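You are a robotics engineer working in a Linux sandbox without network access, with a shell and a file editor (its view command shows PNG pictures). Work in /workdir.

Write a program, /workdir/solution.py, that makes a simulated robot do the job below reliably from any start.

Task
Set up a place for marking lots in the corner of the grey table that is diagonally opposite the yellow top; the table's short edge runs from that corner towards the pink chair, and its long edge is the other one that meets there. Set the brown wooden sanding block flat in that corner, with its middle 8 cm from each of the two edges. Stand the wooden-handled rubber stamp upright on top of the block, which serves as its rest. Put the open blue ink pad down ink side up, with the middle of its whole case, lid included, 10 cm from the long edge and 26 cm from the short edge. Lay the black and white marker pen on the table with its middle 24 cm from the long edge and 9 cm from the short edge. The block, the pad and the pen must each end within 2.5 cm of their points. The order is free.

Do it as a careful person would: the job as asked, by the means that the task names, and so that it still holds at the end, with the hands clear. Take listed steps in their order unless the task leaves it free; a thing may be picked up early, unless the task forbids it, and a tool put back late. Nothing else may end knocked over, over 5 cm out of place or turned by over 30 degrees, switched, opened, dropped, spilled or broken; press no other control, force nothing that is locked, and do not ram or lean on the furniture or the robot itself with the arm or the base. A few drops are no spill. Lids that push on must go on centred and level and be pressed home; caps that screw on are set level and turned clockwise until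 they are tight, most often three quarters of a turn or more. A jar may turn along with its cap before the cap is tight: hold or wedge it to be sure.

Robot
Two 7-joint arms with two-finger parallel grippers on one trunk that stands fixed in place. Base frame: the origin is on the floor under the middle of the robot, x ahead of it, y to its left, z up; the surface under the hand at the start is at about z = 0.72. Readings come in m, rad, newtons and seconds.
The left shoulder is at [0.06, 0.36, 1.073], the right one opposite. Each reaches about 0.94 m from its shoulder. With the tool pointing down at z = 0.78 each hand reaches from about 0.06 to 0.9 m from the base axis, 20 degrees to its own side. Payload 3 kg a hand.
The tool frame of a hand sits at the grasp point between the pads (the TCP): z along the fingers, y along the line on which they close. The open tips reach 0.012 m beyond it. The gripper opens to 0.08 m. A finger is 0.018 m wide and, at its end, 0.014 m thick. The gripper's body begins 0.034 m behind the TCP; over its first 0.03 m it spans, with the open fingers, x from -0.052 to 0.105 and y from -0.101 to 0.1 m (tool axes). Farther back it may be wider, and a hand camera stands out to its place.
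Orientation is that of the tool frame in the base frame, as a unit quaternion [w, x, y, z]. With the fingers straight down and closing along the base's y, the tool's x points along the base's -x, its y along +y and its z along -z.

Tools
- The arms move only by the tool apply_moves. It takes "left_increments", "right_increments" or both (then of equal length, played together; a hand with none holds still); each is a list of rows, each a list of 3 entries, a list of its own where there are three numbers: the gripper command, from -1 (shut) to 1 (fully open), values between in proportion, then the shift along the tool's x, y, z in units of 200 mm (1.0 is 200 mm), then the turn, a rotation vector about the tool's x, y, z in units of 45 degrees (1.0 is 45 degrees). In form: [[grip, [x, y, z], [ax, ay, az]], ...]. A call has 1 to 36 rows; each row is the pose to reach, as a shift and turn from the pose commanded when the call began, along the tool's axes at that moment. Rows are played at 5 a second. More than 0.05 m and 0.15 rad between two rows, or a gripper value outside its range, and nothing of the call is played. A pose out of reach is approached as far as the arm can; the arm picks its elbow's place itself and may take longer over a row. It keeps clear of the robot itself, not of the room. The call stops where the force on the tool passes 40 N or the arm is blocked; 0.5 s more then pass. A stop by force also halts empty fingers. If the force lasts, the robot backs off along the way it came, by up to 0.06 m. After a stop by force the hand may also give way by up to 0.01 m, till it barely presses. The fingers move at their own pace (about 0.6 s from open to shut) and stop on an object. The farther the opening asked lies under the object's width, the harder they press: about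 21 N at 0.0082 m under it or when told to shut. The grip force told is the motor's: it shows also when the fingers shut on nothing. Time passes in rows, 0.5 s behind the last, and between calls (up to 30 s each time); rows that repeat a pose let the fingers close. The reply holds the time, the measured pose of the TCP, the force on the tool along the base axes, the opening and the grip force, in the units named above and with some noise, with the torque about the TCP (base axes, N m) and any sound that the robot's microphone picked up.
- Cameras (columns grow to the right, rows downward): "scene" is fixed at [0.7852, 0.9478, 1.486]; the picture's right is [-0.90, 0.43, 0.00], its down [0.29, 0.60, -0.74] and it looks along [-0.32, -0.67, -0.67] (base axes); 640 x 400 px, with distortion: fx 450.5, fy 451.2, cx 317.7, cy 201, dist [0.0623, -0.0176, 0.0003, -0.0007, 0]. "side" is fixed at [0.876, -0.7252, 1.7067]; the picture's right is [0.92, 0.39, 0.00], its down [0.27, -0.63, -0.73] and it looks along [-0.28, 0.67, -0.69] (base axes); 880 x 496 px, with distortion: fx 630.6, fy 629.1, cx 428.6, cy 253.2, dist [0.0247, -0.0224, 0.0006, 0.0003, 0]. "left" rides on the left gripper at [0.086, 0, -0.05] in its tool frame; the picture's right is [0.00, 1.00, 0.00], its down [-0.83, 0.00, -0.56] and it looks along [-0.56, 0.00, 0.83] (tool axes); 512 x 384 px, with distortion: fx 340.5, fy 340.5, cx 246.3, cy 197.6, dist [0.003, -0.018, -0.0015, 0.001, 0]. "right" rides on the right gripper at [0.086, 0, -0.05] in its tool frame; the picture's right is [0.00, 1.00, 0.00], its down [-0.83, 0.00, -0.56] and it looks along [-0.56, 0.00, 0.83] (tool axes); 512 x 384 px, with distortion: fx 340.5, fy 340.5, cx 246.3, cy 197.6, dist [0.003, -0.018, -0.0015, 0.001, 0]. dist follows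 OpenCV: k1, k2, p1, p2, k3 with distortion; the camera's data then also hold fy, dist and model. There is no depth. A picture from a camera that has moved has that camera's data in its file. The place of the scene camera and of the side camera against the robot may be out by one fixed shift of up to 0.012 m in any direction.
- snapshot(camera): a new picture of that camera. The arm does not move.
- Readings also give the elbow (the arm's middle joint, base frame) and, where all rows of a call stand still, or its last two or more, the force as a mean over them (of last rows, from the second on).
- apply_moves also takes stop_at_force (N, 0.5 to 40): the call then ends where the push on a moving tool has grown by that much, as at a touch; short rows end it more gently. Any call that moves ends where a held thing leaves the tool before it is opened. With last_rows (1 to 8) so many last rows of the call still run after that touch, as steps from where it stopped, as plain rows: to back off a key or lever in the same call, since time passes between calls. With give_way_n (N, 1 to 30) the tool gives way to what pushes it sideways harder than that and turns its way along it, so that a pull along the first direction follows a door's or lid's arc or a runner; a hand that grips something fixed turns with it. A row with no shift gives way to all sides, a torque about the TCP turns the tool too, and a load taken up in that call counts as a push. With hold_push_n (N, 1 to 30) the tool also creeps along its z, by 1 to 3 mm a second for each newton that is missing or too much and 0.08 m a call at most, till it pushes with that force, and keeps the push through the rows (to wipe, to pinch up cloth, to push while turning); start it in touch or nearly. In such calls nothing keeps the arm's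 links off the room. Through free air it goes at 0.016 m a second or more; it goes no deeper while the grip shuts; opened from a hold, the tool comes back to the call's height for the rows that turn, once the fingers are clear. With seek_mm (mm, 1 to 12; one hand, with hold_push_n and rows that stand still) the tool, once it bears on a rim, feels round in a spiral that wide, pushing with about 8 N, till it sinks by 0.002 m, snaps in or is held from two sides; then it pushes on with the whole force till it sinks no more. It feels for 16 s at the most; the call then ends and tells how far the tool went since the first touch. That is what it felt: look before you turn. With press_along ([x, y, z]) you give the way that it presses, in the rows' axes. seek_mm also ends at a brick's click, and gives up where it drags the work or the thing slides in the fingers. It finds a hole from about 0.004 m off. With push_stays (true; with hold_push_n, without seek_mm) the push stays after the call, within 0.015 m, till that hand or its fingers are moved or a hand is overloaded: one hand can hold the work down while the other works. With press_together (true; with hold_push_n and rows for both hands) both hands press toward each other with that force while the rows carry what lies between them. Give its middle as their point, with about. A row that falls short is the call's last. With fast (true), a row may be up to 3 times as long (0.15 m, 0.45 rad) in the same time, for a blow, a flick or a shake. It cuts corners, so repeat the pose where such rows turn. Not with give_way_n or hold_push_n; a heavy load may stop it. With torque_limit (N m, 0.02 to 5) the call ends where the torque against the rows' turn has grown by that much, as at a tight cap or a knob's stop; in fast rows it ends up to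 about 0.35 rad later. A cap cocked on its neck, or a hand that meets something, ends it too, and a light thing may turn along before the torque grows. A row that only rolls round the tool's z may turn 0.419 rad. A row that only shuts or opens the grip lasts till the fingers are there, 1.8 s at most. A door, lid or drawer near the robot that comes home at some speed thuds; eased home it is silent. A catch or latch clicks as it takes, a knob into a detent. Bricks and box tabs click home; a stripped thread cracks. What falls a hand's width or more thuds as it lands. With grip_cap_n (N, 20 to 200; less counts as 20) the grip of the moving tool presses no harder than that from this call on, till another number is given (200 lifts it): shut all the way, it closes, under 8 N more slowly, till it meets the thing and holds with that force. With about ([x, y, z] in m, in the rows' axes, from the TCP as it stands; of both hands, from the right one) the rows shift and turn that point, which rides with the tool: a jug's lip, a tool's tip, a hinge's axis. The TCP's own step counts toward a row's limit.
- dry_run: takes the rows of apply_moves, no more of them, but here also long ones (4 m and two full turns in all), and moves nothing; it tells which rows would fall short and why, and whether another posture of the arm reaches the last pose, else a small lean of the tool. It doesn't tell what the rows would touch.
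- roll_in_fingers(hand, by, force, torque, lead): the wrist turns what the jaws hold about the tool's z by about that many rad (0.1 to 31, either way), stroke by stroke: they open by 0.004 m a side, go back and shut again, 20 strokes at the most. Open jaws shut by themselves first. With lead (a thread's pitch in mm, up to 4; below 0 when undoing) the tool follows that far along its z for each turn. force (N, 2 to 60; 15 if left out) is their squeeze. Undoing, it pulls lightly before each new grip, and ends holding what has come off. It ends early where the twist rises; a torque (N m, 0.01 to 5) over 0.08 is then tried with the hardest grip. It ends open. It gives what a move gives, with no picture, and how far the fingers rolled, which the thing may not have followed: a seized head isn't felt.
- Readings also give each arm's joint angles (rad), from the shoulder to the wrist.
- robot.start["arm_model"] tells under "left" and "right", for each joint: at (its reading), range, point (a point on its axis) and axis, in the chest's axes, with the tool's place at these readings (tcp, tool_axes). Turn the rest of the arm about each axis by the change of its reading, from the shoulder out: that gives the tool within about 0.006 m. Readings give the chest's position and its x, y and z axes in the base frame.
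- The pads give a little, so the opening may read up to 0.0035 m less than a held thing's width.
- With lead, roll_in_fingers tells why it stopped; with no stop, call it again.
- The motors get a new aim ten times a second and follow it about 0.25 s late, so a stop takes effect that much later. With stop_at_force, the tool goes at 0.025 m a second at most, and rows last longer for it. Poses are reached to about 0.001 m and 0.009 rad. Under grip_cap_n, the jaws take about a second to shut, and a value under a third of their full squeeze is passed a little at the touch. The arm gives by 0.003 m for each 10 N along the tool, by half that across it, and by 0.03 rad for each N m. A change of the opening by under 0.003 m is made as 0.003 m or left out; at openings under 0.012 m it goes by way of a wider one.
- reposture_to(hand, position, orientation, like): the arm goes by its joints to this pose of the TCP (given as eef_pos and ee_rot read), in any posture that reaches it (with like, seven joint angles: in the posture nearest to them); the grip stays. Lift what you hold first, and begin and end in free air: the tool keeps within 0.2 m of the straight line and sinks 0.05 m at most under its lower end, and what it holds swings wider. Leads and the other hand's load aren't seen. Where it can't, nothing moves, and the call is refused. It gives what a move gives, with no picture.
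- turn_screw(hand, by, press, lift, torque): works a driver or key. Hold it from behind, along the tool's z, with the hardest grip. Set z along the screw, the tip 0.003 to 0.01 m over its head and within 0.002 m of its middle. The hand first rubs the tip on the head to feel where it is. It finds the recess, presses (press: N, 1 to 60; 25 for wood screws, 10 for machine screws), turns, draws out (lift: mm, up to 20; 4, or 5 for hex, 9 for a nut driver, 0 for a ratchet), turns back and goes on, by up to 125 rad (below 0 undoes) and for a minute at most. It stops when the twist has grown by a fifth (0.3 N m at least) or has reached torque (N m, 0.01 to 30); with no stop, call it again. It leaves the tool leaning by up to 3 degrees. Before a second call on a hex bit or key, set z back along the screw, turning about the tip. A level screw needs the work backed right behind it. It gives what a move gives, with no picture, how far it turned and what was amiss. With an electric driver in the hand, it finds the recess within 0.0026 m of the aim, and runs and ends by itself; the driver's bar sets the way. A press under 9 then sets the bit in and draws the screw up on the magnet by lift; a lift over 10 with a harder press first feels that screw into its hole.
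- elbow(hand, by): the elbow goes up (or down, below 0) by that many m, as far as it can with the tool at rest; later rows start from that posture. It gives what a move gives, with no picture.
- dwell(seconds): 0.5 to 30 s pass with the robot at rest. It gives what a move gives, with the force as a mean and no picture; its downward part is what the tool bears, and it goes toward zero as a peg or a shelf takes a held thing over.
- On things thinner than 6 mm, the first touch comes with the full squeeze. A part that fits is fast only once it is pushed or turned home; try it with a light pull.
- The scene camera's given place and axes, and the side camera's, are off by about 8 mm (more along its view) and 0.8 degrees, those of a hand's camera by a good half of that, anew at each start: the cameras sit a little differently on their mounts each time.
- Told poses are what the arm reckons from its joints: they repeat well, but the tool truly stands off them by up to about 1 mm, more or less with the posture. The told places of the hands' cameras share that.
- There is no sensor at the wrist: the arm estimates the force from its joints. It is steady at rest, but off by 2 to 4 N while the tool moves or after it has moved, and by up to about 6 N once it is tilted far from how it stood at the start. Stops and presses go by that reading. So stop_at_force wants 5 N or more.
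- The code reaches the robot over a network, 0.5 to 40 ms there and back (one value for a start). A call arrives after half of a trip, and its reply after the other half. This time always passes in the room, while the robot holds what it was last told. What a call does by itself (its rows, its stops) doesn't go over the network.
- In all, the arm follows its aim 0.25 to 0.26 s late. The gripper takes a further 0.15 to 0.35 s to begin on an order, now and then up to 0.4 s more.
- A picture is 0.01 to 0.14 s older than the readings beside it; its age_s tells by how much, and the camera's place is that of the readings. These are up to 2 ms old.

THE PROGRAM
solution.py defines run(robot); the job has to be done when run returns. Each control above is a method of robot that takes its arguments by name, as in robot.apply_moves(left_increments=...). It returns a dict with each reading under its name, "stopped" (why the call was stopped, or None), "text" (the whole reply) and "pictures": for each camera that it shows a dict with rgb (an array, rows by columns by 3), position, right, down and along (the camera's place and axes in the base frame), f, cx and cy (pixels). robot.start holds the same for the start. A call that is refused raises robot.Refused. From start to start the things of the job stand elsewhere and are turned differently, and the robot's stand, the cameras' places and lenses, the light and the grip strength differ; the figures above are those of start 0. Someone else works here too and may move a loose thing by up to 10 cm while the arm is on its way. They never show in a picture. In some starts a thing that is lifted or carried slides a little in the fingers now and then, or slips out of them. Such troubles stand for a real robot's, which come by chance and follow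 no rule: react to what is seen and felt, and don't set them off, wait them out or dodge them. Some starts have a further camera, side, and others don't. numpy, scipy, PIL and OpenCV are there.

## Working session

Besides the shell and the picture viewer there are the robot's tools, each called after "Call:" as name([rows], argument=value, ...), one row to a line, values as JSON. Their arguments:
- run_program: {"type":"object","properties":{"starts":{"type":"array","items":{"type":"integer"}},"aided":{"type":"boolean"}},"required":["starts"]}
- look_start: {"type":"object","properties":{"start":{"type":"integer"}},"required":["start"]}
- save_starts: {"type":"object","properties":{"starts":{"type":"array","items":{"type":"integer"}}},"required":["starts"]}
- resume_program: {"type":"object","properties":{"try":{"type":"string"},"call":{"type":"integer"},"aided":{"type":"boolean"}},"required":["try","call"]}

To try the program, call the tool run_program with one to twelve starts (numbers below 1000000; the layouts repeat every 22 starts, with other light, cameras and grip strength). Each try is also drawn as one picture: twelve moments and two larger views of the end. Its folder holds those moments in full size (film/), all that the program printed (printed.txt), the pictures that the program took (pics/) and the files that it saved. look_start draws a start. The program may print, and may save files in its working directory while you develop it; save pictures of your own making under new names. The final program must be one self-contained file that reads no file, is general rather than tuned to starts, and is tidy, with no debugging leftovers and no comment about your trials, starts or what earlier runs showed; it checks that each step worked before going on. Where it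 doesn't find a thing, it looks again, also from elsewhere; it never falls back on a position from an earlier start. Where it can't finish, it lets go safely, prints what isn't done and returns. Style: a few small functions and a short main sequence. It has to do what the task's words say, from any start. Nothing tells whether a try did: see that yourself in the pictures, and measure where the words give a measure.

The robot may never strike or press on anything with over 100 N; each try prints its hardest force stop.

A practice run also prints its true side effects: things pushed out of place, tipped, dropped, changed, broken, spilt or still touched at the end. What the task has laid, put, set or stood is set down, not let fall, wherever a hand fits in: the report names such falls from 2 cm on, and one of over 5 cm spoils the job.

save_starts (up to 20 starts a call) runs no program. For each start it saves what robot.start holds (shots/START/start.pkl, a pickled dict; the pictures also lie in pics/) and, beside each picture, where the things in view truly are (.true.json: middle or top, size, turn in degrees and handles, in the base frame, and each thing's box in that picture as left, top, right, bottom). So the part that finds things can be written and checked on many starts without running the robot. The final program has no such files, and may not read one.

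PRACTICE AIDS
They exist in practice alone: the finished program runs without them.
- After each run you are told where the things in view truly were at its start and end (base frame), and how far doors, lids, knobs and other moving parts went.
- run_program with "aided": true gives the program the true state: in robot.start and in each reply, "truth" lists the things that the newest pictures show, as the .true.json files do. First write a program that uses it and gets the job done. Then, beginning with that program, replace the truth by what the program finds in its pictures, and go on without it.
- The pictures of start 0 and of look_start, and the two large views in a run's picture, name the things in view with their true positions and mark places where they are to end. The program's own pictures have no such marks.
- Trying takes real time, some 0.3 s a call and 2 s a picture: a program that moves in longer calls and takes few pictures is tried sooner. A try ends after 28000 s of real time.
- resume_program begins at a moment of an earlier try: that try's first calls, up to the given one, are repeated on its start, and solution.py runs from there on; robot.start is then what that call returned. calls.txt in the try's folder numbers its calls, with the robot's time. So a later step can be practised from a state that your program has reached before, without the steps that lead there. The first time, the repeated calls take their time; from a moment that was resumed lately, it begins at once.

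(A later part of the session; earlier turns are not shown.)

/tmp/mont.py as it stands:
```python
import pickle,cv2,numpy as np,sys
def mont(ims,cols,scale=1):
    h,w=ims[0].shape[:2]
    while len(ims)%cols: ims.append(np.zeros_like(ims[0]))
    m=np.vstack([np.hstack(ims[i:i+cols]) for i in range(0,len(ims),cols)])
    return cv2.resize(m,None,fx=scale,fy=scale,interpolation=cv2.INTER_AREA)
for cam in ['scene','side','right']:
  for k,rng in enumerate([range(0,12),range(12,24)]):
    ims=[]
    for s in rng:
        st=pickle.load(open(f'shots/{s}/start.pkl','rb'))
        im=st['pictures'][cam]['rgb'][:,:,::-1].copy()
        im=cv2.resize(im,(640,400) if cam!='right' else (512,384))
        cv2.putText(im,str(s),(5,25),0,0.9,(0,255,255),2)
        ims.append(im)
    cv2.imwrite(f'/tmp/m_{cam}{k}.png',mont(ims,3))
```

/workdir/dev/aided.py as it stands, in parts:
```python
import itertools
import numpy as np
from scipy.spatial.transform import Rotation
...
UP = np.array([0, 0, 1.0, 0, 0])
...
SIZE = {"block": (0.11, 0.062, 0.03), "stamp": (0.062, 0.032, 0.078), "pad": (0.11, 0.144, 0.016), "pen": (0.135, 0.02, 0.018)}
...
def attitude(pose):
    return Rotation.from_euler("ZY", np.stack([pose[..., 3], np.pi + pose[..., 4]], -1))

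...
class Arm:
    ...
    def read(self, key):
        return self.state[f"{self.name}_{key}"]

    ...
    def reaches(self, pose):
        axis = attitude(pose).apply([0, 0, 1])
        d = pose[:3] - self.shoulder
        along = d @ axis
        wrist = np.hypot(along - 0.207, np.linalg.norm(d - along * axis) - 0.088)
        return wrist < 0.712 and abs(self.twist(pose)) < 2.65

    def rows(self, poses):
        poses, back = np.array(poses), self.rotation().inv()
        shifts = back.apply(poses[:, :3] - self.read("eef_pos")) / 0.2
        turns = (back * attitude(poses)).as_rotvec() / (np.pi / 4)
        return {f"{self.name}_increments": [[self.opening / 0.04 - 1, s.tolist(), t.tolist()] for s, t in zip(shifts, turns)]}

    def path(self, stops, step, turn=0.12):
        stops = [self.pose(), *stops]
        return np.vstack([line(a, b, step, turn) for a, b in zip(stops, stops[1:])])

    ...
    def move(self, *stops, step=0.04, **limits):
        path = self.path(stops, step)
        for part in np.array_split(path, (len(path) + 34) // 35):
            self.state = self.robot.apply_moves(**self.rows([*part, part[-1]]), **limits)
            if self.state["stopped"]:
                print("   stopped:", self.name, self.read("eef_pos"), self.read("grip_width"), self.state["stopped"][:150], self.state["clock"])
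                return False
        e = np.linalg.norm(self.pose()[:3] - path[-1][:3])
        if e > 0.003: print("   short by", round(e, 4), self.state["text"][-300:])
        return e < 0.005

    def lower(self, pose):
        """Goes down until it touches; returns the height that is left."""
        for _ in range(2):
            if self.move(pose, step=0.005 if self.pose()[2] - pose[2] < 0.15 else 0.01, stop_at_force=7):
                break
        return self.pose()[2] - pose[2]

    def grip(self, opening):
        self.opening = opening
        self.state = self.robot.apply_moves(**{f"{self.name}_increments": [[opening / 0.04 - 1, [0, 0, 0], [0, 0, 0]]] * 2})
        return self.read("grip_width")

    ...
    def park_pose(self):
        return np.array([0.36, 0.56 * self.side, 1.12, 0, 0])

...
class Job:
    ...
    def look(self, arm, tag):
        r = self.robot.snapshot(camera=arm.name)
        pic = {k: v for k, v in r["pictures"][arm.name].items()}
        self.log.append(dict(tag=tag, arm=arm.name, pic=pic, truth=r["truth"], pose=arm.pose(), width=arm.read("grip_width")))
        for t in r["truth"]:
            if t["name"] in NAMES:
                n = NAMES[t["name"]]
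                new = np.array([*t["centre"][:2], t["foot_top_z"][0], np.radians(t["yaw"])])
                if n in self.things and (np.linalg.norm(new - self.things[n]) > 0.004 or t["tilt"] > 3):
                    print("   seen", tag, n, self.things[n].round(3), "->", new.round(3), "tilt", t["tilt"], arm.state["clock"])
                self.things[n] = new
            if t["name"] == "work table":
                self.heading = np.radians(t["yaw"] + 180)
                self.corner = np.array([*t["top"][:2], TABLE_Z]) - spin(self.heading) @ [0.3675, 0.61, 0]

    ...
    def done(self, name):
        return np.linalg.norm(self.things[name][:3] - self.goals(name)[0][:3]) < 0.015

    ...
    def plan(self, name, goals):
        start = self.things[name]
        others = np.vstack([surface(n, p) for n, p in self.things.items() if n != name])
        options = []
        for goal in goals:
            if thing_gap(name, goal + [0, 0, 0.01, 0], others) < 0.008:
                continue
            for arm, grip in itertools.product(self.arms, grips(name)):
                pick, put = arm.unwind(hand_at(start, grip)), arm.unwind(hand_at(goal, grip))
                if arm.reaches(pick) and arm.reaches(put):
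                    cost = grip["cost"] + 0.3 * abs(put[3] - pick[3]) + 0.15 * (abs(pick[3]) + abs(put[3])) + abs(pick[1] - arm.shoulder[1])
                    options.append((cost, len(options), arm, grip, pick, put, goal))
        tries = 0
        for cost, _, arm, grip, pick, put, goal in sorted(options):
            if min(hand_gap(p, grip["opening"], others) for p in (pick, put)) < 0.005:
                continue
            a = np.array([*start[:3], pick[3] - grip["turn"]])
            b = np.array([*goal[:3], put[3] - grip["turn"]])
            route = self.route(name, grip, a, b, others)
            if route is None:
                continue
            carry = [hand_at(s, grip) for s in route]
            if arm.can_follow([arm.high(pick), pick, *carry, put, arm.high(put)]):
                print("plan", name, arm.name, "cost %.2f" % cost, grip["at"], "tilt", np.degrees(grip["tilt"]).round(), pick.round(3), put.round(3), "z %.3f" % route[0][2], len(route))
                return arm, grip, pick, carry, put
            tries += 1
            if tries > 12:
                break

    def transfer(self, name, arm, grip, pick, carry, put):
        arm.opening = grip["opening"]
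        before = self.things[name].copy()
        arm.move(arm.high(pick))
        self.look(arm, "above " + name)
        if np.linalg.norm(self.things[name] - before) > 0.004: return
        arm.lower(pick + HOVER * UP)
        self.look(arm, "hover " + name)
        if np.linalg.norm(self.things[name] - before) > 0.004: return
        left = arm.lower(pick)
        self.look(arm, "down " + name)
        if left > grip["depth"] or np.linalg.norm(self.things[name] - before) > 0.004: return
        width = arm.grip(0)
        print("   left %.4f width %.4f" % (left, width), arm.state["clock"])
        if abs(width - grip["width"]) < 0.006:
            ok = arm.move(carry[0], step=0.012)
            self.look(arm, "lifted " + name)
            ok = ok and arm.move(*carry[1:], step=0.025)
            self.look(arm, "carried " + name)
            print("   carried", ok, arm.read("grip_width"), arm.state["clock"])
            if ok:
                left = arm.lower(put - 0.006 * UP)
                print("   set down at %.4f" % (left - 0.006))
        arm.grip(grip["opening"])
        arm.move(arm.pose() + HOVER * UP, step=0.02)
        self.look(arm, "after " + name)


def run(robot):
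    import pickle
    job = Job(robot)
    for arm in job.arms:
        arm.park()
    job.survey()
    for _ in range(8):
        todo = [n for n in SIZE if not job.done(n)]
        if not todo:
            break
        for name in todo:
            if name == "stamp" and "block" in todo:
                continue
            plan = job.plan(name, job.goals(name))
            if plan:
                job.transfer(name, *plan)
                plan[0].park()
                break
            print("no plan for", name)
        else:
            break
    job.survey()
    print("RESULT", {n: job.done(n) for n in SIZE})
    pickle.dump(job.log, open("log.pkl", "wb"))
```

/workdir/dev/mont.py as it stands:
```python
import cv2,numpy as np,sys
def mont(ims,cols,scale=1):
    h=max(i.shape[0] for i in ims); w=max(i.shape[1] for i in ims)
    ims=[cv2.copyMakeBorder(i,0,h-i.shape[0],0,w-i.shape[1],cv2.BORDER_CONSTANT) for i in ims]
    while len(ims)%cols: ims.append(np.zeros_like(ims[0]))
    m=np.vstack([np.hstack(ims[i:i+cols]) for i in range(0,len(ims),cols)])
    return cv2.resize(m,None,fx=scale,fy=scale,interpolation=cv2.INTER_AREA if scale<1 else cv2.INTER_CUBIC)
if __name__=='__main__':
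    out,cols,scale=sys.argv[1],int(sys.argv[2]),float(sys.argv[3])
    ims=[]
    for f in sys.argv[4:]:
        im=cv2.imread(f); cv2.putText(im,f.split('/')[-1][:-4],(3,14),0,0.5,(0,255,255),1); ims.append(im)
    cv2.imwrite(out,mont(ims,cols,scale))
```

Call:
run_program(starts=[5,19], aided=true)

```text
start 5: the program ran to its end; ended at 128 s after 105 calls; force stops 0; side effects: none; picture: runs/007_start5/film.png
truly, at the start (base frame, m): sanding block middle [0.95, 0.361, 0.735], turned 170.0 degrees; work table top [0.967, 0.08, 0.72], turned 135.0 degrees; ink pad middle [0.55, 0.112, 0.728], turned 135.0 degrees; marker pen middle [0.664, -0.193, 0.729], turned 135.0 degrees; rubber stamp middle [0.598, -0.34, 0.759], turned -108.0 degrees; kitchen scale tare button middle [0.735, -0.056, 0.739], slid to -0.0 (shut 0.0, open 0.002); lot card middle [0.672, -0.368, 0.72], turned -135.0 degrees; kitchen scale middle [0.834, -0.078, 0.729], turned -135.0 degrees; red cord lock plunger middle [0.772, -0.404, 0.73], slid to -0.0 (shut 0.0, open 0.003); cord lock middle [0.778, -0.401, 0.73], turned -157.0 degrees; cord lock middle [0.753, -0.428, 0.73], turned -119.0 degrees; white cord lock plunger middle [0.75, -0.434, 0.73], slid to -0.0 (shut 0.0, open 0.003)
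truly, at the end (base frame, m): sanding block middle [0.95, 0.361, 0.735], turned 170.0 degrees; work table top [0.967, 0.08, 0.72], turned 135.0 degrees; ink pad middle [0.532, 0.023, 0.728], turned 135.0 degrees; marker pen middle [0.51, -0.197, 0.729], turned 135.0 degrees; rubber stamp middle [0.598, -0.34, 0.759], turned -108.0 degrees
truly, parts that move: kitchen scale tare button slides from 0 (shut) to 2 (open) mm: -0 at the start, -0 to -0 on the way, -0 at the end; red cord lock plunger slides from 0 (shut) to 3 (open) mm: -0 at the start, -0 to -0 on the way, -0 at the end; white cord lock plunger slides from 0 (shut) to 3 (open) mm: -0 at the start, -0 to -0 on the way, -0 at the end; green cord lock plunger slides from 0 (shut) to 3 (open) mm: -0 at the start, -0 to -0 on the way, -0 at the end
ow 5: the arm is stretched; short by 0.084 m and 3.822 rad; another posture of the arm reaches the last pose)
   dry: left left hand would fall short: row 5, 8 (row 5: the arm is stretched; short by 0.084 m and 3.822 rad; another posture of the arm reaches the last pose)
no plan for block
plan pen right cost 0.41 [0.005, 0, np.float64(0.014)] tilt 0.0 [ 0.66  -0.189  0.734 -0.785  0.   ] [ 0.506 -0.194  0.734 -0.785  0.   ] z 0.750 2
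   left 0.0000 width 0.0157 93.8
   seen lifted pen pen [ 0.664 -0.193  0.72   2.356] -> [ 0.664 -0.192  0.75   2.356] tilt 1 95.1
   seen carried pen pen [ 0.664 -0.192  0.75   2.356] -> [ 0.51  -0.198  0.749  2.356] tilt 1 97.2
   carried True 0.0157 97.2
   stopped: right [0.506, -0.1943, 0.7337] 0.0157 stopped in row 9 (right hand): the force on the tool changed by as much as was asked; the commanded pose now lies on the row's line, as far along as t 99.5
   stopped: right [0.5063, -0.1942, 0.7337] 0.0157 stopped in row 2 (right hand): the force on the tool changed by as much as was asked; the commanded pose now lies on the row's line, as far along as t 100.5
   set down at -0.0003
   seen after pen pen [ 0.51  -0.198  0.749  2.356] -> [ 0.51  -0.197  0.72   2.356] tilt 0 103.3
   dry: left left hand would fall short: row 4, 5, 6, 7 (row 4: the arm is stretched; short by 0.097 m and 3.403 rad; another posture of the arm reaches the last pose)
   dry: left left hand would fall short: row 4, 5, 6, 7, 10 (row 4: the arm is stretched; short by 0.097 m and 3.403 rad; another posture of the arm reaches the last pose)
   dry: left left hand would fall short: row 4, 5, 6, 7 (row 4: the arm is stretched; short by 0.097 m and 3.403 rad; another posture of the arm reaches the last pose)
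   dry: left left hand would fall short: row 5, 8 (row 5: the arm is stretched; short by 0.084 m and 3.805 rad; another posture of the arm reaches the last pose)
   dry: left left hand would fall short: row 4, 5, 6, 7, 8, 9, 10 (row 4: the arm is stretched; short by 0.097 m and 3.403 rad; another posture of the arm reaches the last pose)
   dry: left left hand would fall short: row 5 (row 5: the arm is stretched; short by 0.084 m and 3.805 rad; another posture of the arm reaches the last pose)
   dry: left left hand would fall short: row 5, 8 (row 5: the arm is stretched; short by 0.084 m and 3.805 rad; another posture of the arm reaches the last pose)
no plan for block
RESULT {'block': np.False_, 'stamp': np.False_, 'pad': np.True_, 'pen': np.True_}

start 19: the program ran to its end; ended at 150 s after 137 calls; force stops 0; side effects: none; picture: runs/007_start19/film.png
truly, at the start (base frame, m): sanding block middle [0.367, 0.425, 0.735], turned -145.0 degrees; work table top [0.578, 0.24, 0.72], turned -180.0 degrees; ink pad middle [0.26, -0.031, 0.728], turned -180.0 degrees; marker pen middle [0.535, -0.189, 0.729], turned -180.0 degrees; rubber stamp middle [0.619, -0.299, 0.759], turned 86.0 degrees; lot card middle [0.685, -0.285, 0.72], turned -90.0 degrees; white cord lock plunger middle [0.787, -0.277, 0.73], slid to -0.0 (shut 0.0, open 0.003); cord lock middle [0.785, -0.27, 0.73], turned -74.0 degrees; red cord lock plunger middle [0.781, -0.24, 0.73], slid to -0.0 (shut 0.0, open 0.003); cord lock middle [0.809, -0.298, 0.73], turned -20.0 degrees; cord lock middle [0.784, -0.233, 0.73], turned -112.0 degrees; cord lock middle [0.812, -0.264, 0.73], turned -38.0 degrees; green cord lock plunger middle [0.817, -0.268, 0.73], slid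 to -0.0 (shut 0.0, open 0.003); white cord lock plunger middle [0.81, -0.238, 0.73], slid to -0.0 (shut 0.0, open 0.003); cord lock middle [0.815, -0.232, 0.73], turned -131.0 degrees; red cord lock plunger middle [0.801, -0.209, 0.73], slid to -0.0 (shut 0.0, open 0.003)
truly, at the end (base frame, m): sanding block middle [0.29, -0.292, 0.735], turned 180.0 degrees; work table top [0.578, 0.24, 0.72], turned -180.0 degrees; ink pad middle [0.31, -0.11, 0.728], turned -180.0 degrees; marker pen middle [0.451, -0.279, 0.729], turned 180.0 degrees; rubber stamp middle [0.619, -0.299, 0.759], turned 86.0 degrees
truly, parts that move: white cord lock plunger slides from 0 (shut) to 3 (open) mm: -0 at the start, -0 to -0 on the way, -0 at the end; red cord lock plunger slides from 0 (shut) to 3 (open) mm: -0 at the start, -0 to -0 on the way, -0 at the end; green cord lock plunger slides from 0 (shut) to 3 (open) mm: -0 at the start, -0 to -0 on the way, -0 at the end; kitchen scale tare button slides from 0 (shut) to 2 (open) mm: -0 at the start, -0 to -0 on the way, -0 at the end
y: right right hand would fall short: row 5, 7 (row 5: joint 4 at its end (1 is at the shoulder); short by 0.008 m and 0.035 rad; another posture of the arm reaches the last pose)
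   dry: right right hand would fall short: row 5, 7 (row 5: joint 4 at its end (1 is at the shoulder); short by 0.008 m and 0.035 rad; another posture of the arm reaches the last pose)
   dry: right right hand would fall short: row 6, 8 (row 6: joint 4 at its end (1 is at the shoulder); short by 0.008 m and 0.035 rad; another posture of the arm reaches the last pose)
   dry: right right hand would fall short: row 5, 7 (row 5: joint 4 at its end (1 is at the shoulder); short by 0.008 m and 0.035 rad; another posture of the arm reaches the last pose)
   dry: right right hand would fall short: row 6, 8 (row 6: joint 4 at its end (1 is at the shoulder); short by 0.008 m and 0.035 rad; another posture of the arm reaches the last pose)
   dry: right right hand would fall short: row 5, 7 (row 5: joint 4 at its end (1 is at the shoulder); short by 0.008 m and 0.035 rad; another posture of the arm reaches the last pose)
   dry: right right hand would fall short: row 6, 8 (row 6: joint 4 at its end (1 is at the shoulder); short by 0.008 m and 0.035 rad; another posture of the arm reaches the last pose)
   dry: right right hand would fall short: row 5, 7 (row 5: joint 4 at its end (1 is at the shoulder); short by 0.008 m and 0.035 rad; another posture of the arm reaches the last pose)
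   dry: right right hand would fall short: row 7, 9 (row 7: joint 4 at its end (1 is at the shoulder); short by 0.008 m and 0.035 rad; another posture of the arm reaches the last pose)
   dry: right right hand would fall short: row 5, 7 (row 5: joint 4 at its end (1 is at the shoulder); short by 0.008 m and 0.035 rad; another posture of the arm reaches the last pose)
   dry: right right hand would fall short: row 7, 9 (row 7: joint 4 at its end (1 is at the shoulder); short by 0.008 m and 0.035 rad; another posture of the arm reaches the last pose)
   dry: right right hand would fall short: row 5, 7 (row 5: joint 4 at its end (1 is at the shoulder); short by 0.008 m and 0.035 rad; another posture of the arm reaches the last pose)
   dry: right right hand would fall short: row 8, 10 (row 8: joint 4 at its end (1 is at the shoulder); short by 0.008 m and 0.035 rad; another posture of the arm reaches the last pose)
no plan for stamp
RESULT {'block': np.True_, 'stamp': np.False_, 'pad': np.True_, 'pen': np.True_}
```

```bash
cd /workdir; cut -c1-250 runs/007_start5/printed.txt | uniq | head -14; echo; cut -c1-250 runs/007_start19/printed.txt | grep -v "dry: right" | head -20; python3 dev/mont.py /tmp/b.png 3 0.9 $(ls runs/007_start5/pics/*.png | grep -v 000_ | head -6) $(ls runs/007_start19/pics/*.png | grep -v 000_ | head -6)
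```

```text
   dry: left left hand would fall short: row 4, 5, 6, 7 (row 4: the arm is stretched; short by 0.098 m and 3.456 rad; another posture of the arm reaches the last pose)
   dry: left left hand would fall short: row 4, 5, 6, 7, 10 (row 4: the arm is stretched; short by 0.098 m and 3.456 rad; another posture of the arm reaches the last pose)
   dry: left left hand would fall short: row 4, 5, 6, 7 (row 4: the arm is stretched; short by 0.098 m and 3.456 rad; another posture of the arm reaches the last pose)
   dry: left left hand would fall short: row 5, 8 (row 5: the arm is stretched; short by 0.084 m and 3.822 rad; another posture of the arm reaches the last pose)
   dry: left left hand would fall short: row 4, 5, 6, 7, 8, 9, 10 (row 4: the arm is stretched; short by 0.098 m and 3.456 rad; another posture of the arm reaches the last pose)
   dry: left left hand would fall short: row 5 (row 5: the arm is stretched; short by 0.084 m and 3.822 rad; another posture of the arm reaches the last pose)
   dry: left left hand would fall short: row 5, 8 (row 5: the arm is stretched; short by 0.084 m and 3.822 rad; another posture of the arm reaches the last pose)
no plan for block
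plan pad left cost 0.46 [0, -0.0355, np.float64(0.017)] tilt 0.0 [ 0.575  0.137  0.737 -0.785  0.   ] [ 0.555  0.047  0.737 -0.785  0.   ] z 0.750 2
   seen down pad pad [0.55  0.112 0.72  2.356] -> [0.551 0.019 0.72  2.321] tilt 0 42.4
   dry: left left hand would fall short: row 4, 5, 6, 7 (row 4: the arm is stretched; short by 0.098 m and 3.421 rad; another posture of the arm reaches the last pose)
   dry: left left hand would fall short: row 4, 5, 6, 7, 10 (row 4: the arm is stretched; short by 0.098 m and 3.421 rad; another posture of the arm reaches the last pose)
   dry: left left hand would fall short: row 4, 5, 6, 7 (row 4: the arm is stretched; short by 0.098 m and 3.421 rad; another posture of the arm reaches the last pose)
   dry: left left hand would fall short: row 5, 8 (row 5: the arm is stretched; short by 0.084 m and 3.822 rad; another posture of the arm reaches the last pose)

plan block left cost 0.34 [0, 0, np.float64(0.017)] tilt 0.0 [0.367 0.425 0.737 0.611 0.   ] [ 0.29  -0.29   0.737  0.     0.   ] z 0.750 2
   seen hover block block [ 0.367  0.425  0.72  -2.531] -> [ 0.312  0.41   0.72  -2.531] tilt 0 34.9
   dry: left left hand would fall short: row 5, 7 (row 5: the arm would meet the other arm; short by 0.066 m and 0.052 rad; another posture of the arm reaches the last pose)
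   dry: left left hand would fall short: row 7, 9 (row 7: the arm would meet the other arm; short by 0.053 m and 0.07 rad; another posture of the arm reaches the last pose)
   dry: left left hand would fall short: row 6, 8 (row 6: the arm would meet the other arm; short by 0.059 m and 0.175 rad; another posture of the arm reaches the last pose)
   dry: left left hand would fall short: row 7, 9 (row 7: the arm would meet the other arm; short by 0.063 m and 0.052 rad; another posture of the arm reaches the last pose)
   dry: left left hand would fall short: row 8, 10 (row 8: the arm would meet the other arm; short by 0.059 m and 0.209 rad; another posture of the arm reaches the last pose)
   dry: left left hand would fall short: row 2, 3, 4, 5, 6, 7 (row 2: joint 2, 4 at its end (1 is at the shoulder); short by 0.201 m and 0.0 rad; another posture of the arm reaches the last pose)
   dry: left left hand would fall short: row 5 (row 5: the arm would meet the other arm; short by 0.021 m and 0.017 rad; another posture of the arm reaches the last pose)
   dry: left left hand would fall short: row 1, 2, 3, 4, 5, 6, 7 (row 1: joint 4 at its end (1 is at the shoulder); short by 0.045 m and 0.14 rad; another posture of the arm reaches the last pose)
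plan block left cost 1.37 [0, 0, np.float64(0.018920481321391507)] tilt 15.0 [0.312 0.41  0.739 0.611 0.262] [ 0.29  -0.29   0.739  0.     0.262] z 0.750 2
   left 0.0003 width 0.0619 52.8
   seen lifted block block [ 0.312  0.41   0.72  -2.531] -> [ 0.313  0.41   0.749 -2.531] tilt 0 54.1
   seen carried block block [ 0.313  0.41   0.749 -2.531] -> [ 0.29  -0.291  0.749  3.142] tilt 0 60.7
   carried True 0.0619 60.7
   stopped: left [0.2903, -0.2909, 0.7391] 0.0619 stopped in row 9 (left hand): the force on the tool changed by as much as was asked; the commanded pose now lies on the row's line, as far along as th 63.0
   stopped: left [0.2904, -0.2912, 0.7391] 0.0619 stopped in row 3 (left hand): the force on the tool changed by as much as was asked; the commanded pose now lies on the row's line, as far along as th 64.1
   set down at 0.0002
   seen after block block [ 0.29  -0.291  0.749  3.142] -> [ 0.29  -0.292  0.72   3.142] tilt 0 67.0
no plan for stamp
```

View /tmp/b.png

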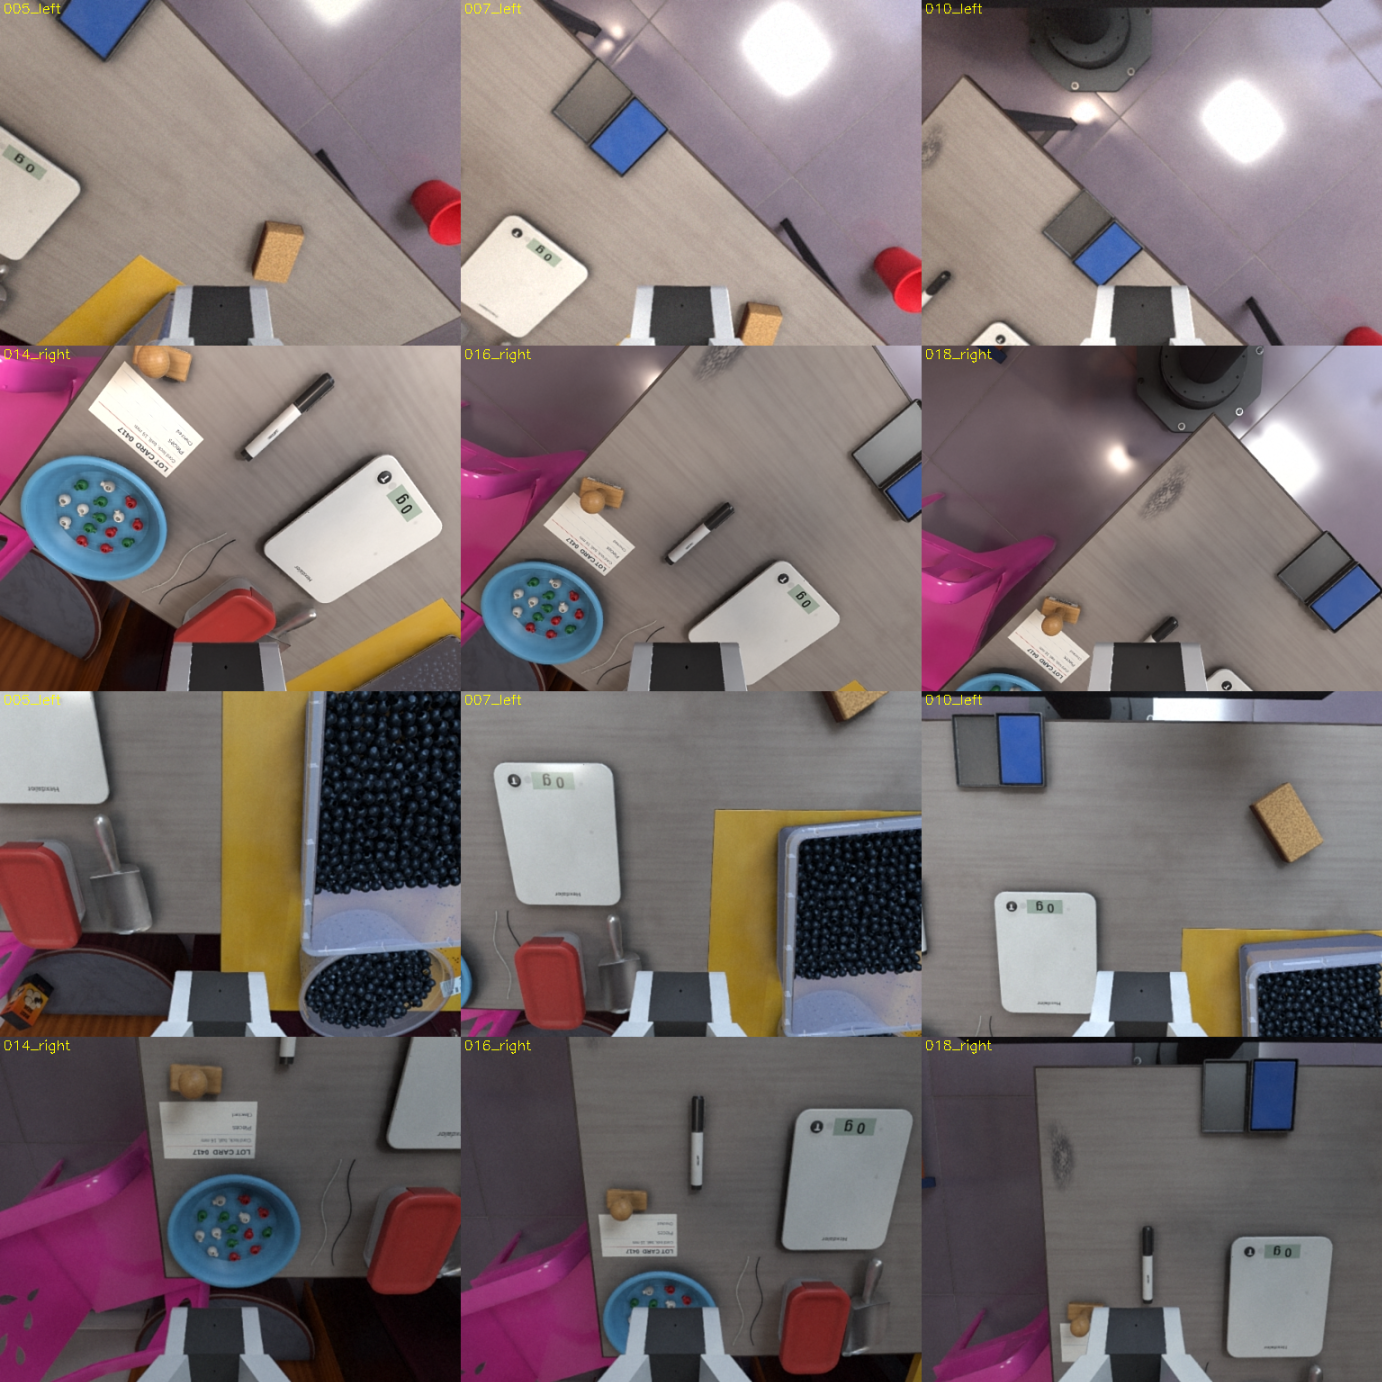

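```bash
cd /workdir; python3 - <<'E'
s=open('dev/aided.py').read()
s=s.replace('''        turns = (back * attitude(poses)).as_rotvec() / (np.pi / 4)
''','''        turns = (back * attitude(poses)).as_rotvec()
        for last, turn in zip(turns, turns[1:]):
            if np.linalg.norm(turn - last) > np.pi:
                turn *= 1 - 2 * np.pi / np.linalg.norm(turn)
        turns /= np.pi / 4
''')
s=s.replace("return wrist < 0.712 and","return 0.205 < wrist < 0.712 and")
s=s.replace("if arm.reaches(pick) and arm.reaches(put):","if all(arm.reaches(p + h * UP) for p in (pick, put) for h in (0, 0.11, 0.22)):")
s=s.replace("[0.36, 0.56 * self.side, 1.12, 0, 0]","[0.25, 0.68 * self.side, 1.12, 0, 0]")
s=s.replace("import itertools\n","import itertools, builtins\nLOG=open('log.txt','w')\ndef print(*a): builtins.print(*a,file=LOG,flush=True)\n")
s=s.replace('''    print("RESULT", {n: job.done(n) for n in SIZE})''','''    builtins.print("RESULT", [n for n in SIZE if not job.done(n)])''')
s=s.replace('''        left = arm.lower(pick)
''','''        arm.lower(pick + (SIZE[name][2] - grip["at"][2] + 0.02) * UP)
        self.look(arm, "near " + name)
        if np.linalg.norm(self.things[name] - before) > 0.004: return
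        left = arm.lower(pick)
''')
s=s.replace('''                print("   stopped:"''','''                if "changed by as much" not in self.state["stopped"]: print("   stopped:"''')
s=s.replace('''                    print("   seen"''','''                    if tag.split()[0] not in ("lifted","carried","after") or t["tilt"]>3 or tag.split()[1]!=n: print("   seen"''')
open('dev/aided.py','w').write(s)
E
cp dev/aided.py solution.py
```

```text
(no output)
```

Call:
run_program(starts=[5,19,7,0,18,9], aided=true)

```text
start 5: the program ran to its end; ended at 139 s after 77 calls; force stops 0; side effects: none; picture: runs/008_start5/film.png
truly, at the start (base frame, m): sanding block middle [0.95, 0.361, 0.735], turned 170.0 degrees; work table top [0.967, 0.08, 0.72], turned 135.0 degrees; ink pad middle [0.55, 0.112, 0.728], turned 135.0 degrees; marker pen middle [0.664, -0.193, 0.729], turned 135.0 degrees; rubber stamp middle [0.598, -0.34, 0.759], turned -108.0 degrees; kitchen scale tare button middle [0.735, -0.056, 0.739], slid to -0.0 (shut 0.0, open 0.002); lot card middle [0.672, -0.368, 0.72], turned -135.0 degrees; kitchen scale middle [0.834, -0.078, 0.729], turned -135.0 degrees; red cord lock plunger middle [0.772, -0.404, 0.73], slid to -0.0 (shut 0.0, open 0.003); cord lock middle [0.778, -0.401, 0.73], turned -157.0 degrees; cord lock middle [0.753, -0.428, 0.73], turned -119.0 degrees; white cord lock plunger middle [0.75, -0.434, 0.73], slid to -0.0 (shut 0.0, open 0.003)
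truly, at the end (base frame, m): sanding block middle [1.014, 0.344, 0.735], turned 170.0 degrees; work table top [0.967, 0.08, 0.72], turned 135.0 degrees; ink pad middle [0.532, 0.022, 0.728], turned 135.0 degrees; marker pen middle [0.511, -0.196, 0.729], turned 135.0 degrees; rubber stamp middle [0.598, -0.34, 0.759], turned -108.0 degrees
truly, parts that move: kitchen scale tare button slides from 0 (shut) to 2 (open) mm: -0 at the start, -0 to -0 on the way, -0 at the end; red cord lock plunger slides from 0 (shut) to 3 (open) mm: -0 at the start, -0 to -0 on the way, -0 at the end; white cord lock plunger slides from 0 (shut) to 3 (open) mm: -0 at the start, -0 to -0 on the way, -0 at the end
RESULT ['block', 'stamp']

start 19: the program ran to its end; ended at 256 s after 164 calls; force stops 0; side effects: none; picture: runs/008_start19/film.png
truly, at the start (base frame, m): sanding block middle [0.367, 0.425, 0.735], turned -145.0 degrees; work table top [0.578, 0.24, 0.72], turned -180.0 degrees; ink pad middle [0.26, -0.031, 0.728], turned -180.0 degrees; marker pen middle [0.535, -0.189, 0.729], turned -180.0 degrees; rubber stamp middle [0.619, -0.299, 0.759], turned 86.0 degrees; lot card middle [0.685, -0.285, 0.72], turned -90.0 degrees; white cord lock plunger middle [0.787, -0.277, 0.73], slid to -0.0 (shut 0.0, open 0.003); cord lock middle [0.785, -0.27, 0.73], turned -74.0 degrees; red cord lock plunger middle [0.781, -0.24, 0.73], slid to -0.0 (shut 0.0, open 0.003); cord lock middle [0.809, -0.298, 0.73], turned -20.0 degrees; cord lock middle [0.784, -0.233, 0.73], turned -112.0 degrees; cord lock middle [0.812, -0.264, 0.73], turned -38.0 degrees; green cord lock plunger middle [0.817, -0.268, 0.73], slid to -0.0 (shut 0.0, open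 0.003); white cord lock plunger middle [0.81, -0.238, 0.73], slid to -0.0 (shut 0.0, open 0.003); cord lock middle [0.815, -0.232, 0.73], turned -131.0 degrees; red cord lock plunger middle [0.801, -0.209, 0.73], slid to -0.0 (shut 0.0, open 0.003)
truly, at the end (base frame, m): sanding block middle [0.291, -0.291, 0.735], turned -180.0 degrees; work table top [0.578, 0.24, 0.72], turned -180.0 degrees; ink pad middle [0.311, -0.11, 0.728], turned 180.0 degrees; marker pen middle [0.451, -0.279, 0.729], turned -180.0 degrees; rubber stamp middle [0.291, -0.292, 0.789], turned 0.0 degrees
truly, parts that move: white cord lock plunger slides from 0 (shut) to 3 (open) mm: -0 at the start, -0 to -0 on the way, -0 at the end; red cord lock plunger slides from 0 (shut) to 3 (open) mm: -0 at the start, -0 to -0 on the way, -0 at the end; green cord lock plunger slides from 0 (shut) to 3 (open) mm: -0 at the start, -0 to -0 on the way, -0 at the end; kitchen scale tare button slides from 0 (shut) to 2 (open) mm: -0 at the start, -0 to -0 on the way, -0 at the end
RESULT []

start 7: the program ran to its end; ended at 140 s after 90 calls; force stops 0; side effects: pressed on rack with the arm or base; picture: runs/008_start7/film.png
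truly, at the start (base frame, m): sanding block middle [0.794, 0.313, 0.735], turned 170.0 degrees; work table top [0.932, 0.115, 0.72], turned 135.0 degrees; ink pad middle [0.875, 0.141, 0.728], turned 135.0 degrees; marker pen middle [0.492, -0.273, 0.729], turned 135.0 degrees; rubber stamp middle [0.72, -0.177, 0.759], turned -146.0 degrees; lot card middle [0.636, -0.332, 0.72], turned -135.0 degrees; kitchen scale tare button middle [0.699, -0.021, 0.739], slid to -0.0 (shut 0.0, open 0.002); red cord lock plunger middle [0.736, -0.368, 0.73], slid to -0.0 (shut 0.0, open 0.003); cord lock middle [0.743, -0.365, 0.73], turned -157.0 degrees; cord lock middle [0.718, -0.392, 0.73], turned -119.0 degrees; white cord lock plunger middle [0.714, -0.399, 0.73], slid to -0.0 (shut 0.0, open 0.003); red cord lock plunger middle [0.773, -0.361, 0.73], slid to -0.0 (shut 0.0, open 0.003); cord lock middle [0.78, -0.361, 0.73], turned 176.0 degrees; white cord lock plunger middle [0.758, -0.387, 0.73], slid to -0.0 (shut 0.0, open 0.003); cord lock middle [0.766, -0.387, 0.73], turned -176.0 degrees; cord lock middle [0.741, -0.407, 0.73], turned -83.0 degrees
truly, at the end (base frame, m): sanding block middle [0.354, -0.056, 0.735], turned 135.0 degrees; work table top [0.932, 0.115, 0.72], turned 135.0 degrees; ink pad middle [0.875, 0.141, 0.728], turned 135.0 degrees; marker pen middle [0.474, -0.161, 0.729], turned 135.0 degrees; rubber stamp middle [0.355, -0.056, 0.789], turned 135.0 degrees
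truly, parts that move: kitchen scale tare button slides from 0 (shut) to 2 (open) mm: -0 at the start, -0 to -0 on the way, -0 at the end; red cord lock plunger slides from 0 (shut) to 3 (open) mm: -0 at the start, -0 to -0 on the way, -0 at the end; white cord lock plunger slides from 0 (shut) to 3 (open) mm: -0 at the start, -0 to -0 on the way, -0 at the end; green cord lock plunger slides from 0 (shut) to 3 (open) mm: -0 at the start, -0 to -0 on the way, -0 at the end
RESULT ['pad']

start 0: the program ran to its end; ended at 176 s after 109 calls; force stops 0; side effects: none; picture: runs/008_start0/film.png
truly, at the start (base frame, m): sanding block middle [0.837, 0.437, 0.735], turned 170.0 degrees; work table top [0.967, 0.15, 0.72], turned 135.0 degrees; ink pad middle [0.684, 0.098, 0.728], turned 135.0 degrees; marker pen middle [0.503, -0.238, 0.729], turned 135.0 degrees; rubber stamp middle [0.66, -0.146, 0.759], turned -138.0 degrees; kitchen scale tare button middle [0.735, 0.015, 0.739], slid to -0.0 (shut 0.0, open 0.002); lot card middle [0.672, -0.297, 0.72], turned -135.0 degrees; kitchen scale middle [0.834, -0.007, 0.729], turned -135.0 degrees; red cord lock plunger middle [0.772, -0.333, 0.73], slid to -0.0 (shut 0.0, open 0.003); cord lock middle [0.778, -0.33, 0.73], turned -157.0 degrees; cord lock middle [0.753, -0.357, 0.73], turned -119.0 degrees
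truly, at the end (base frame, m): sanding block middle [0.32, 0.018, 0.735], turned 146.0 degrees; work table top [0.967, 0.15, 0.72], turned 135.0 degrees; ink pad middle [0.532, 0.092, 0.728], turned 135.0 degrees; marker pen middle [0.51, -0.127, 0.729], turned 135.0 degrees; rubber stamp middle [0.4, -0.022, 0.759], turned 129.0 degrees
truly, parts that move: kitchen scale tare button slides from 0 (shut) to 2 (open) mm: -0 at the start, -0 to -0 on the way, -0 at the end; red cord lock plunger slides from 0 (shut) to 3 (open) mm: -0 at the start, -0 to -0 on the way, -0 at the end; white cord lock plunger slides from 0 (shut) to 3 (open) mm: -0 at the start, -0 to -0 on the way, -0 at the end; green cord lock plunger slides from 0 (shut) to 3 (open) mm: -0 at the start, -0 to -0 on the way, -0 at the end
RESULT ['block', 'stamp']

start 18: the program ran to its end; ended at 226 s after 136 calls; force stops 0; side effects: none; picture: runs/008_start18/film.png
truly, at the start (base frame, m): sanding block middle [0.863, 0.258, 0.735], turned 170.0 degrees; work table top [0.932, 0.115, 0.72], turned 135.0 degrees; ink pad middle [0.594, 0.228, 0.728], turned 135.0 degrees; marker pen middle [0.757, -0.164, 0.729], turned 135.0 degrees; rubber stamp middle [0.597, -0.069, 0.759], turned -104.0 degrees; lot card middle [0.636, -0.332, 0.72], turned -135.0 degrees; red cord lock plunger middle [0.736, -0.368, 0.73], slid to -0.0 (shut 0.0, open 0.003); cord lock middle [0.718, -0.392, 0.73], turned -119.0 degrees; white cord lock plunger middle [0.714, -0.399, 0.73], slid to -0.0 (shut 0.0, open 0.003); cord lock middle [0.743, -0.365, 0.73], turned -157.0 degrees; cord lock middle [0.715, -0.429, 0.73], turned -65.0 degrees; red cord lock plunger middle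 [0.772, -0.361, 0.73], slid to -0.0 (shut 0.0, open 0.003); cord lock middle [0.741, -0.407, 0.73], turned -83.0 degrees; white cord lock plunger middle [0.758, -0.387, 0.73], slid to -0.0 (shut 0.0, open 0.003); cord lock middle [0.78, -0.361, 0.73], turned 176.0 degrees; green cord lock plunger middle [0.742, -0.414, 0.73], slid to -0.0 (shut 0.0, open 0.003)
truly, at the end (base frame, m): sanding block middle [0.355, -0.055, 0.735], turned 135.0 degrees; work table top [0.932, 0.115, 0.72], turned 135.0 degrees; ink pad middle [0.498, 0.057, 0.728], turned 135.0 degrees; marker pen middle [0.475, -0.16, 0.729], turned 135.0 degrees; rubber stamp middle [0.355, -0.056, 0.789], turned -45.0 degrees
truly, parts that move: red cord lock plunger slides from 0 (shut) to 3 (open) mm: -0 at the start, -0 to -0 on the way, -0 at the end; white cord lock plunger slides from 0 (shut) to 3 (open) mm: -0 at the start, -0 to -0 on the way, -0 at the end; green cord lock plunger slides from 0 (shut) to 3 (open) mm: -0 at the start, -0 to -0 on the way, -0 at the end; kitchen scale tare button slides from 0 (shut) to 2 (open) mm: -0 at the start, -0 to -0 on the way, -0 at the end
RESULT []

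start 9: the program ran to its end; ended at 182 s after 110 calls; force stops 0; side effects: none; picture: runs/008_start9/film.png
truly, at the start (base frame, m): sanding block middle [0.829, 0.273, 0.735], turned 170.0 degrees; work table top [1.002, 0.115, 0.72], turned 135.0 degrees; ink pad middle [0.683, 0.11, 0.728], turned 135.0 degrees; marker pen middle [0.728, -0.204, 0.729], turned 135.0 degrees; rubber stamp middle [0.759, -0.132, 0.759], turned -101.0 degrees; lot card middle [0.707, -0.332, 0.72], turned -135.0 degrees; white cord lock plunger middle [0.785, -0.399, 0.73], slid to -0.0 (shut 0.0, open 0.003); cord lock middle [0.788, -0.392, 0.73], turned -119.0 degrees; red cord lock plunger middle [0.807, -0.368, 0.73], slid to -0.0 (shut 0.0, open 0.003); cord lock middle [0.814, -0.365, 0.73], turned -157.0 degrees; cord lock middle [0.786, -0.429, 0.73], turned -65.0 degrees; cord lock middle [0.812, -0.407, 0.73], turned -83.0 degrees; green cord lock plunger middle [0.813, -0.414, 0.73], slid to -0.0 (shut 0.0, open 0.003); white cord lock plunger middle [0.829, -0.387, 0.73], slid to -0.0 (shut 0.0, open 0.003); red cord lock plunger middle [0.843, -0.361, 0.73], slid to -0.0 (shut 0.0, open 0.003); cord lock middle [0.836, -0.387, 0.73], turned -176.0 degrees
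truly, at the end (base frame, m): sanding block middle [0.425, -0.056, 0.735], turned 135.0 degrees; work table top [1.002, 0.115, 0.72], turned 135.0 degrees; ink pad middle [0.568, 0.057, 0.728], turned 135.0 degrees; marker pen middle [0.547, -0.162, 0.729], turned 135.0 degrees; rubber stamp middle [0.425, -0.056, 0.789], turned -45.0 degrees
truly, parts that move: white cord lock plunger slides from 0 (shut) to 3 (open) mm: -0 at the start, -0 to -0 on the way, -0 at the end; red cord lock plunger slides from 0 (shut) to 3 (open) mm: -0 at the start, -0 to -0 on the way, -0 at the end; green cord lock plunger slides from 0 (shut) to 3 (open) mm: -0 at the start, -0 to -0 on the way, -0 at the end; kitchen scale tare button slides from 0 (shut) to 2 (open) mm: -0 at the start, -0 to -0 on the way, -0 at the end
RESULT []
```

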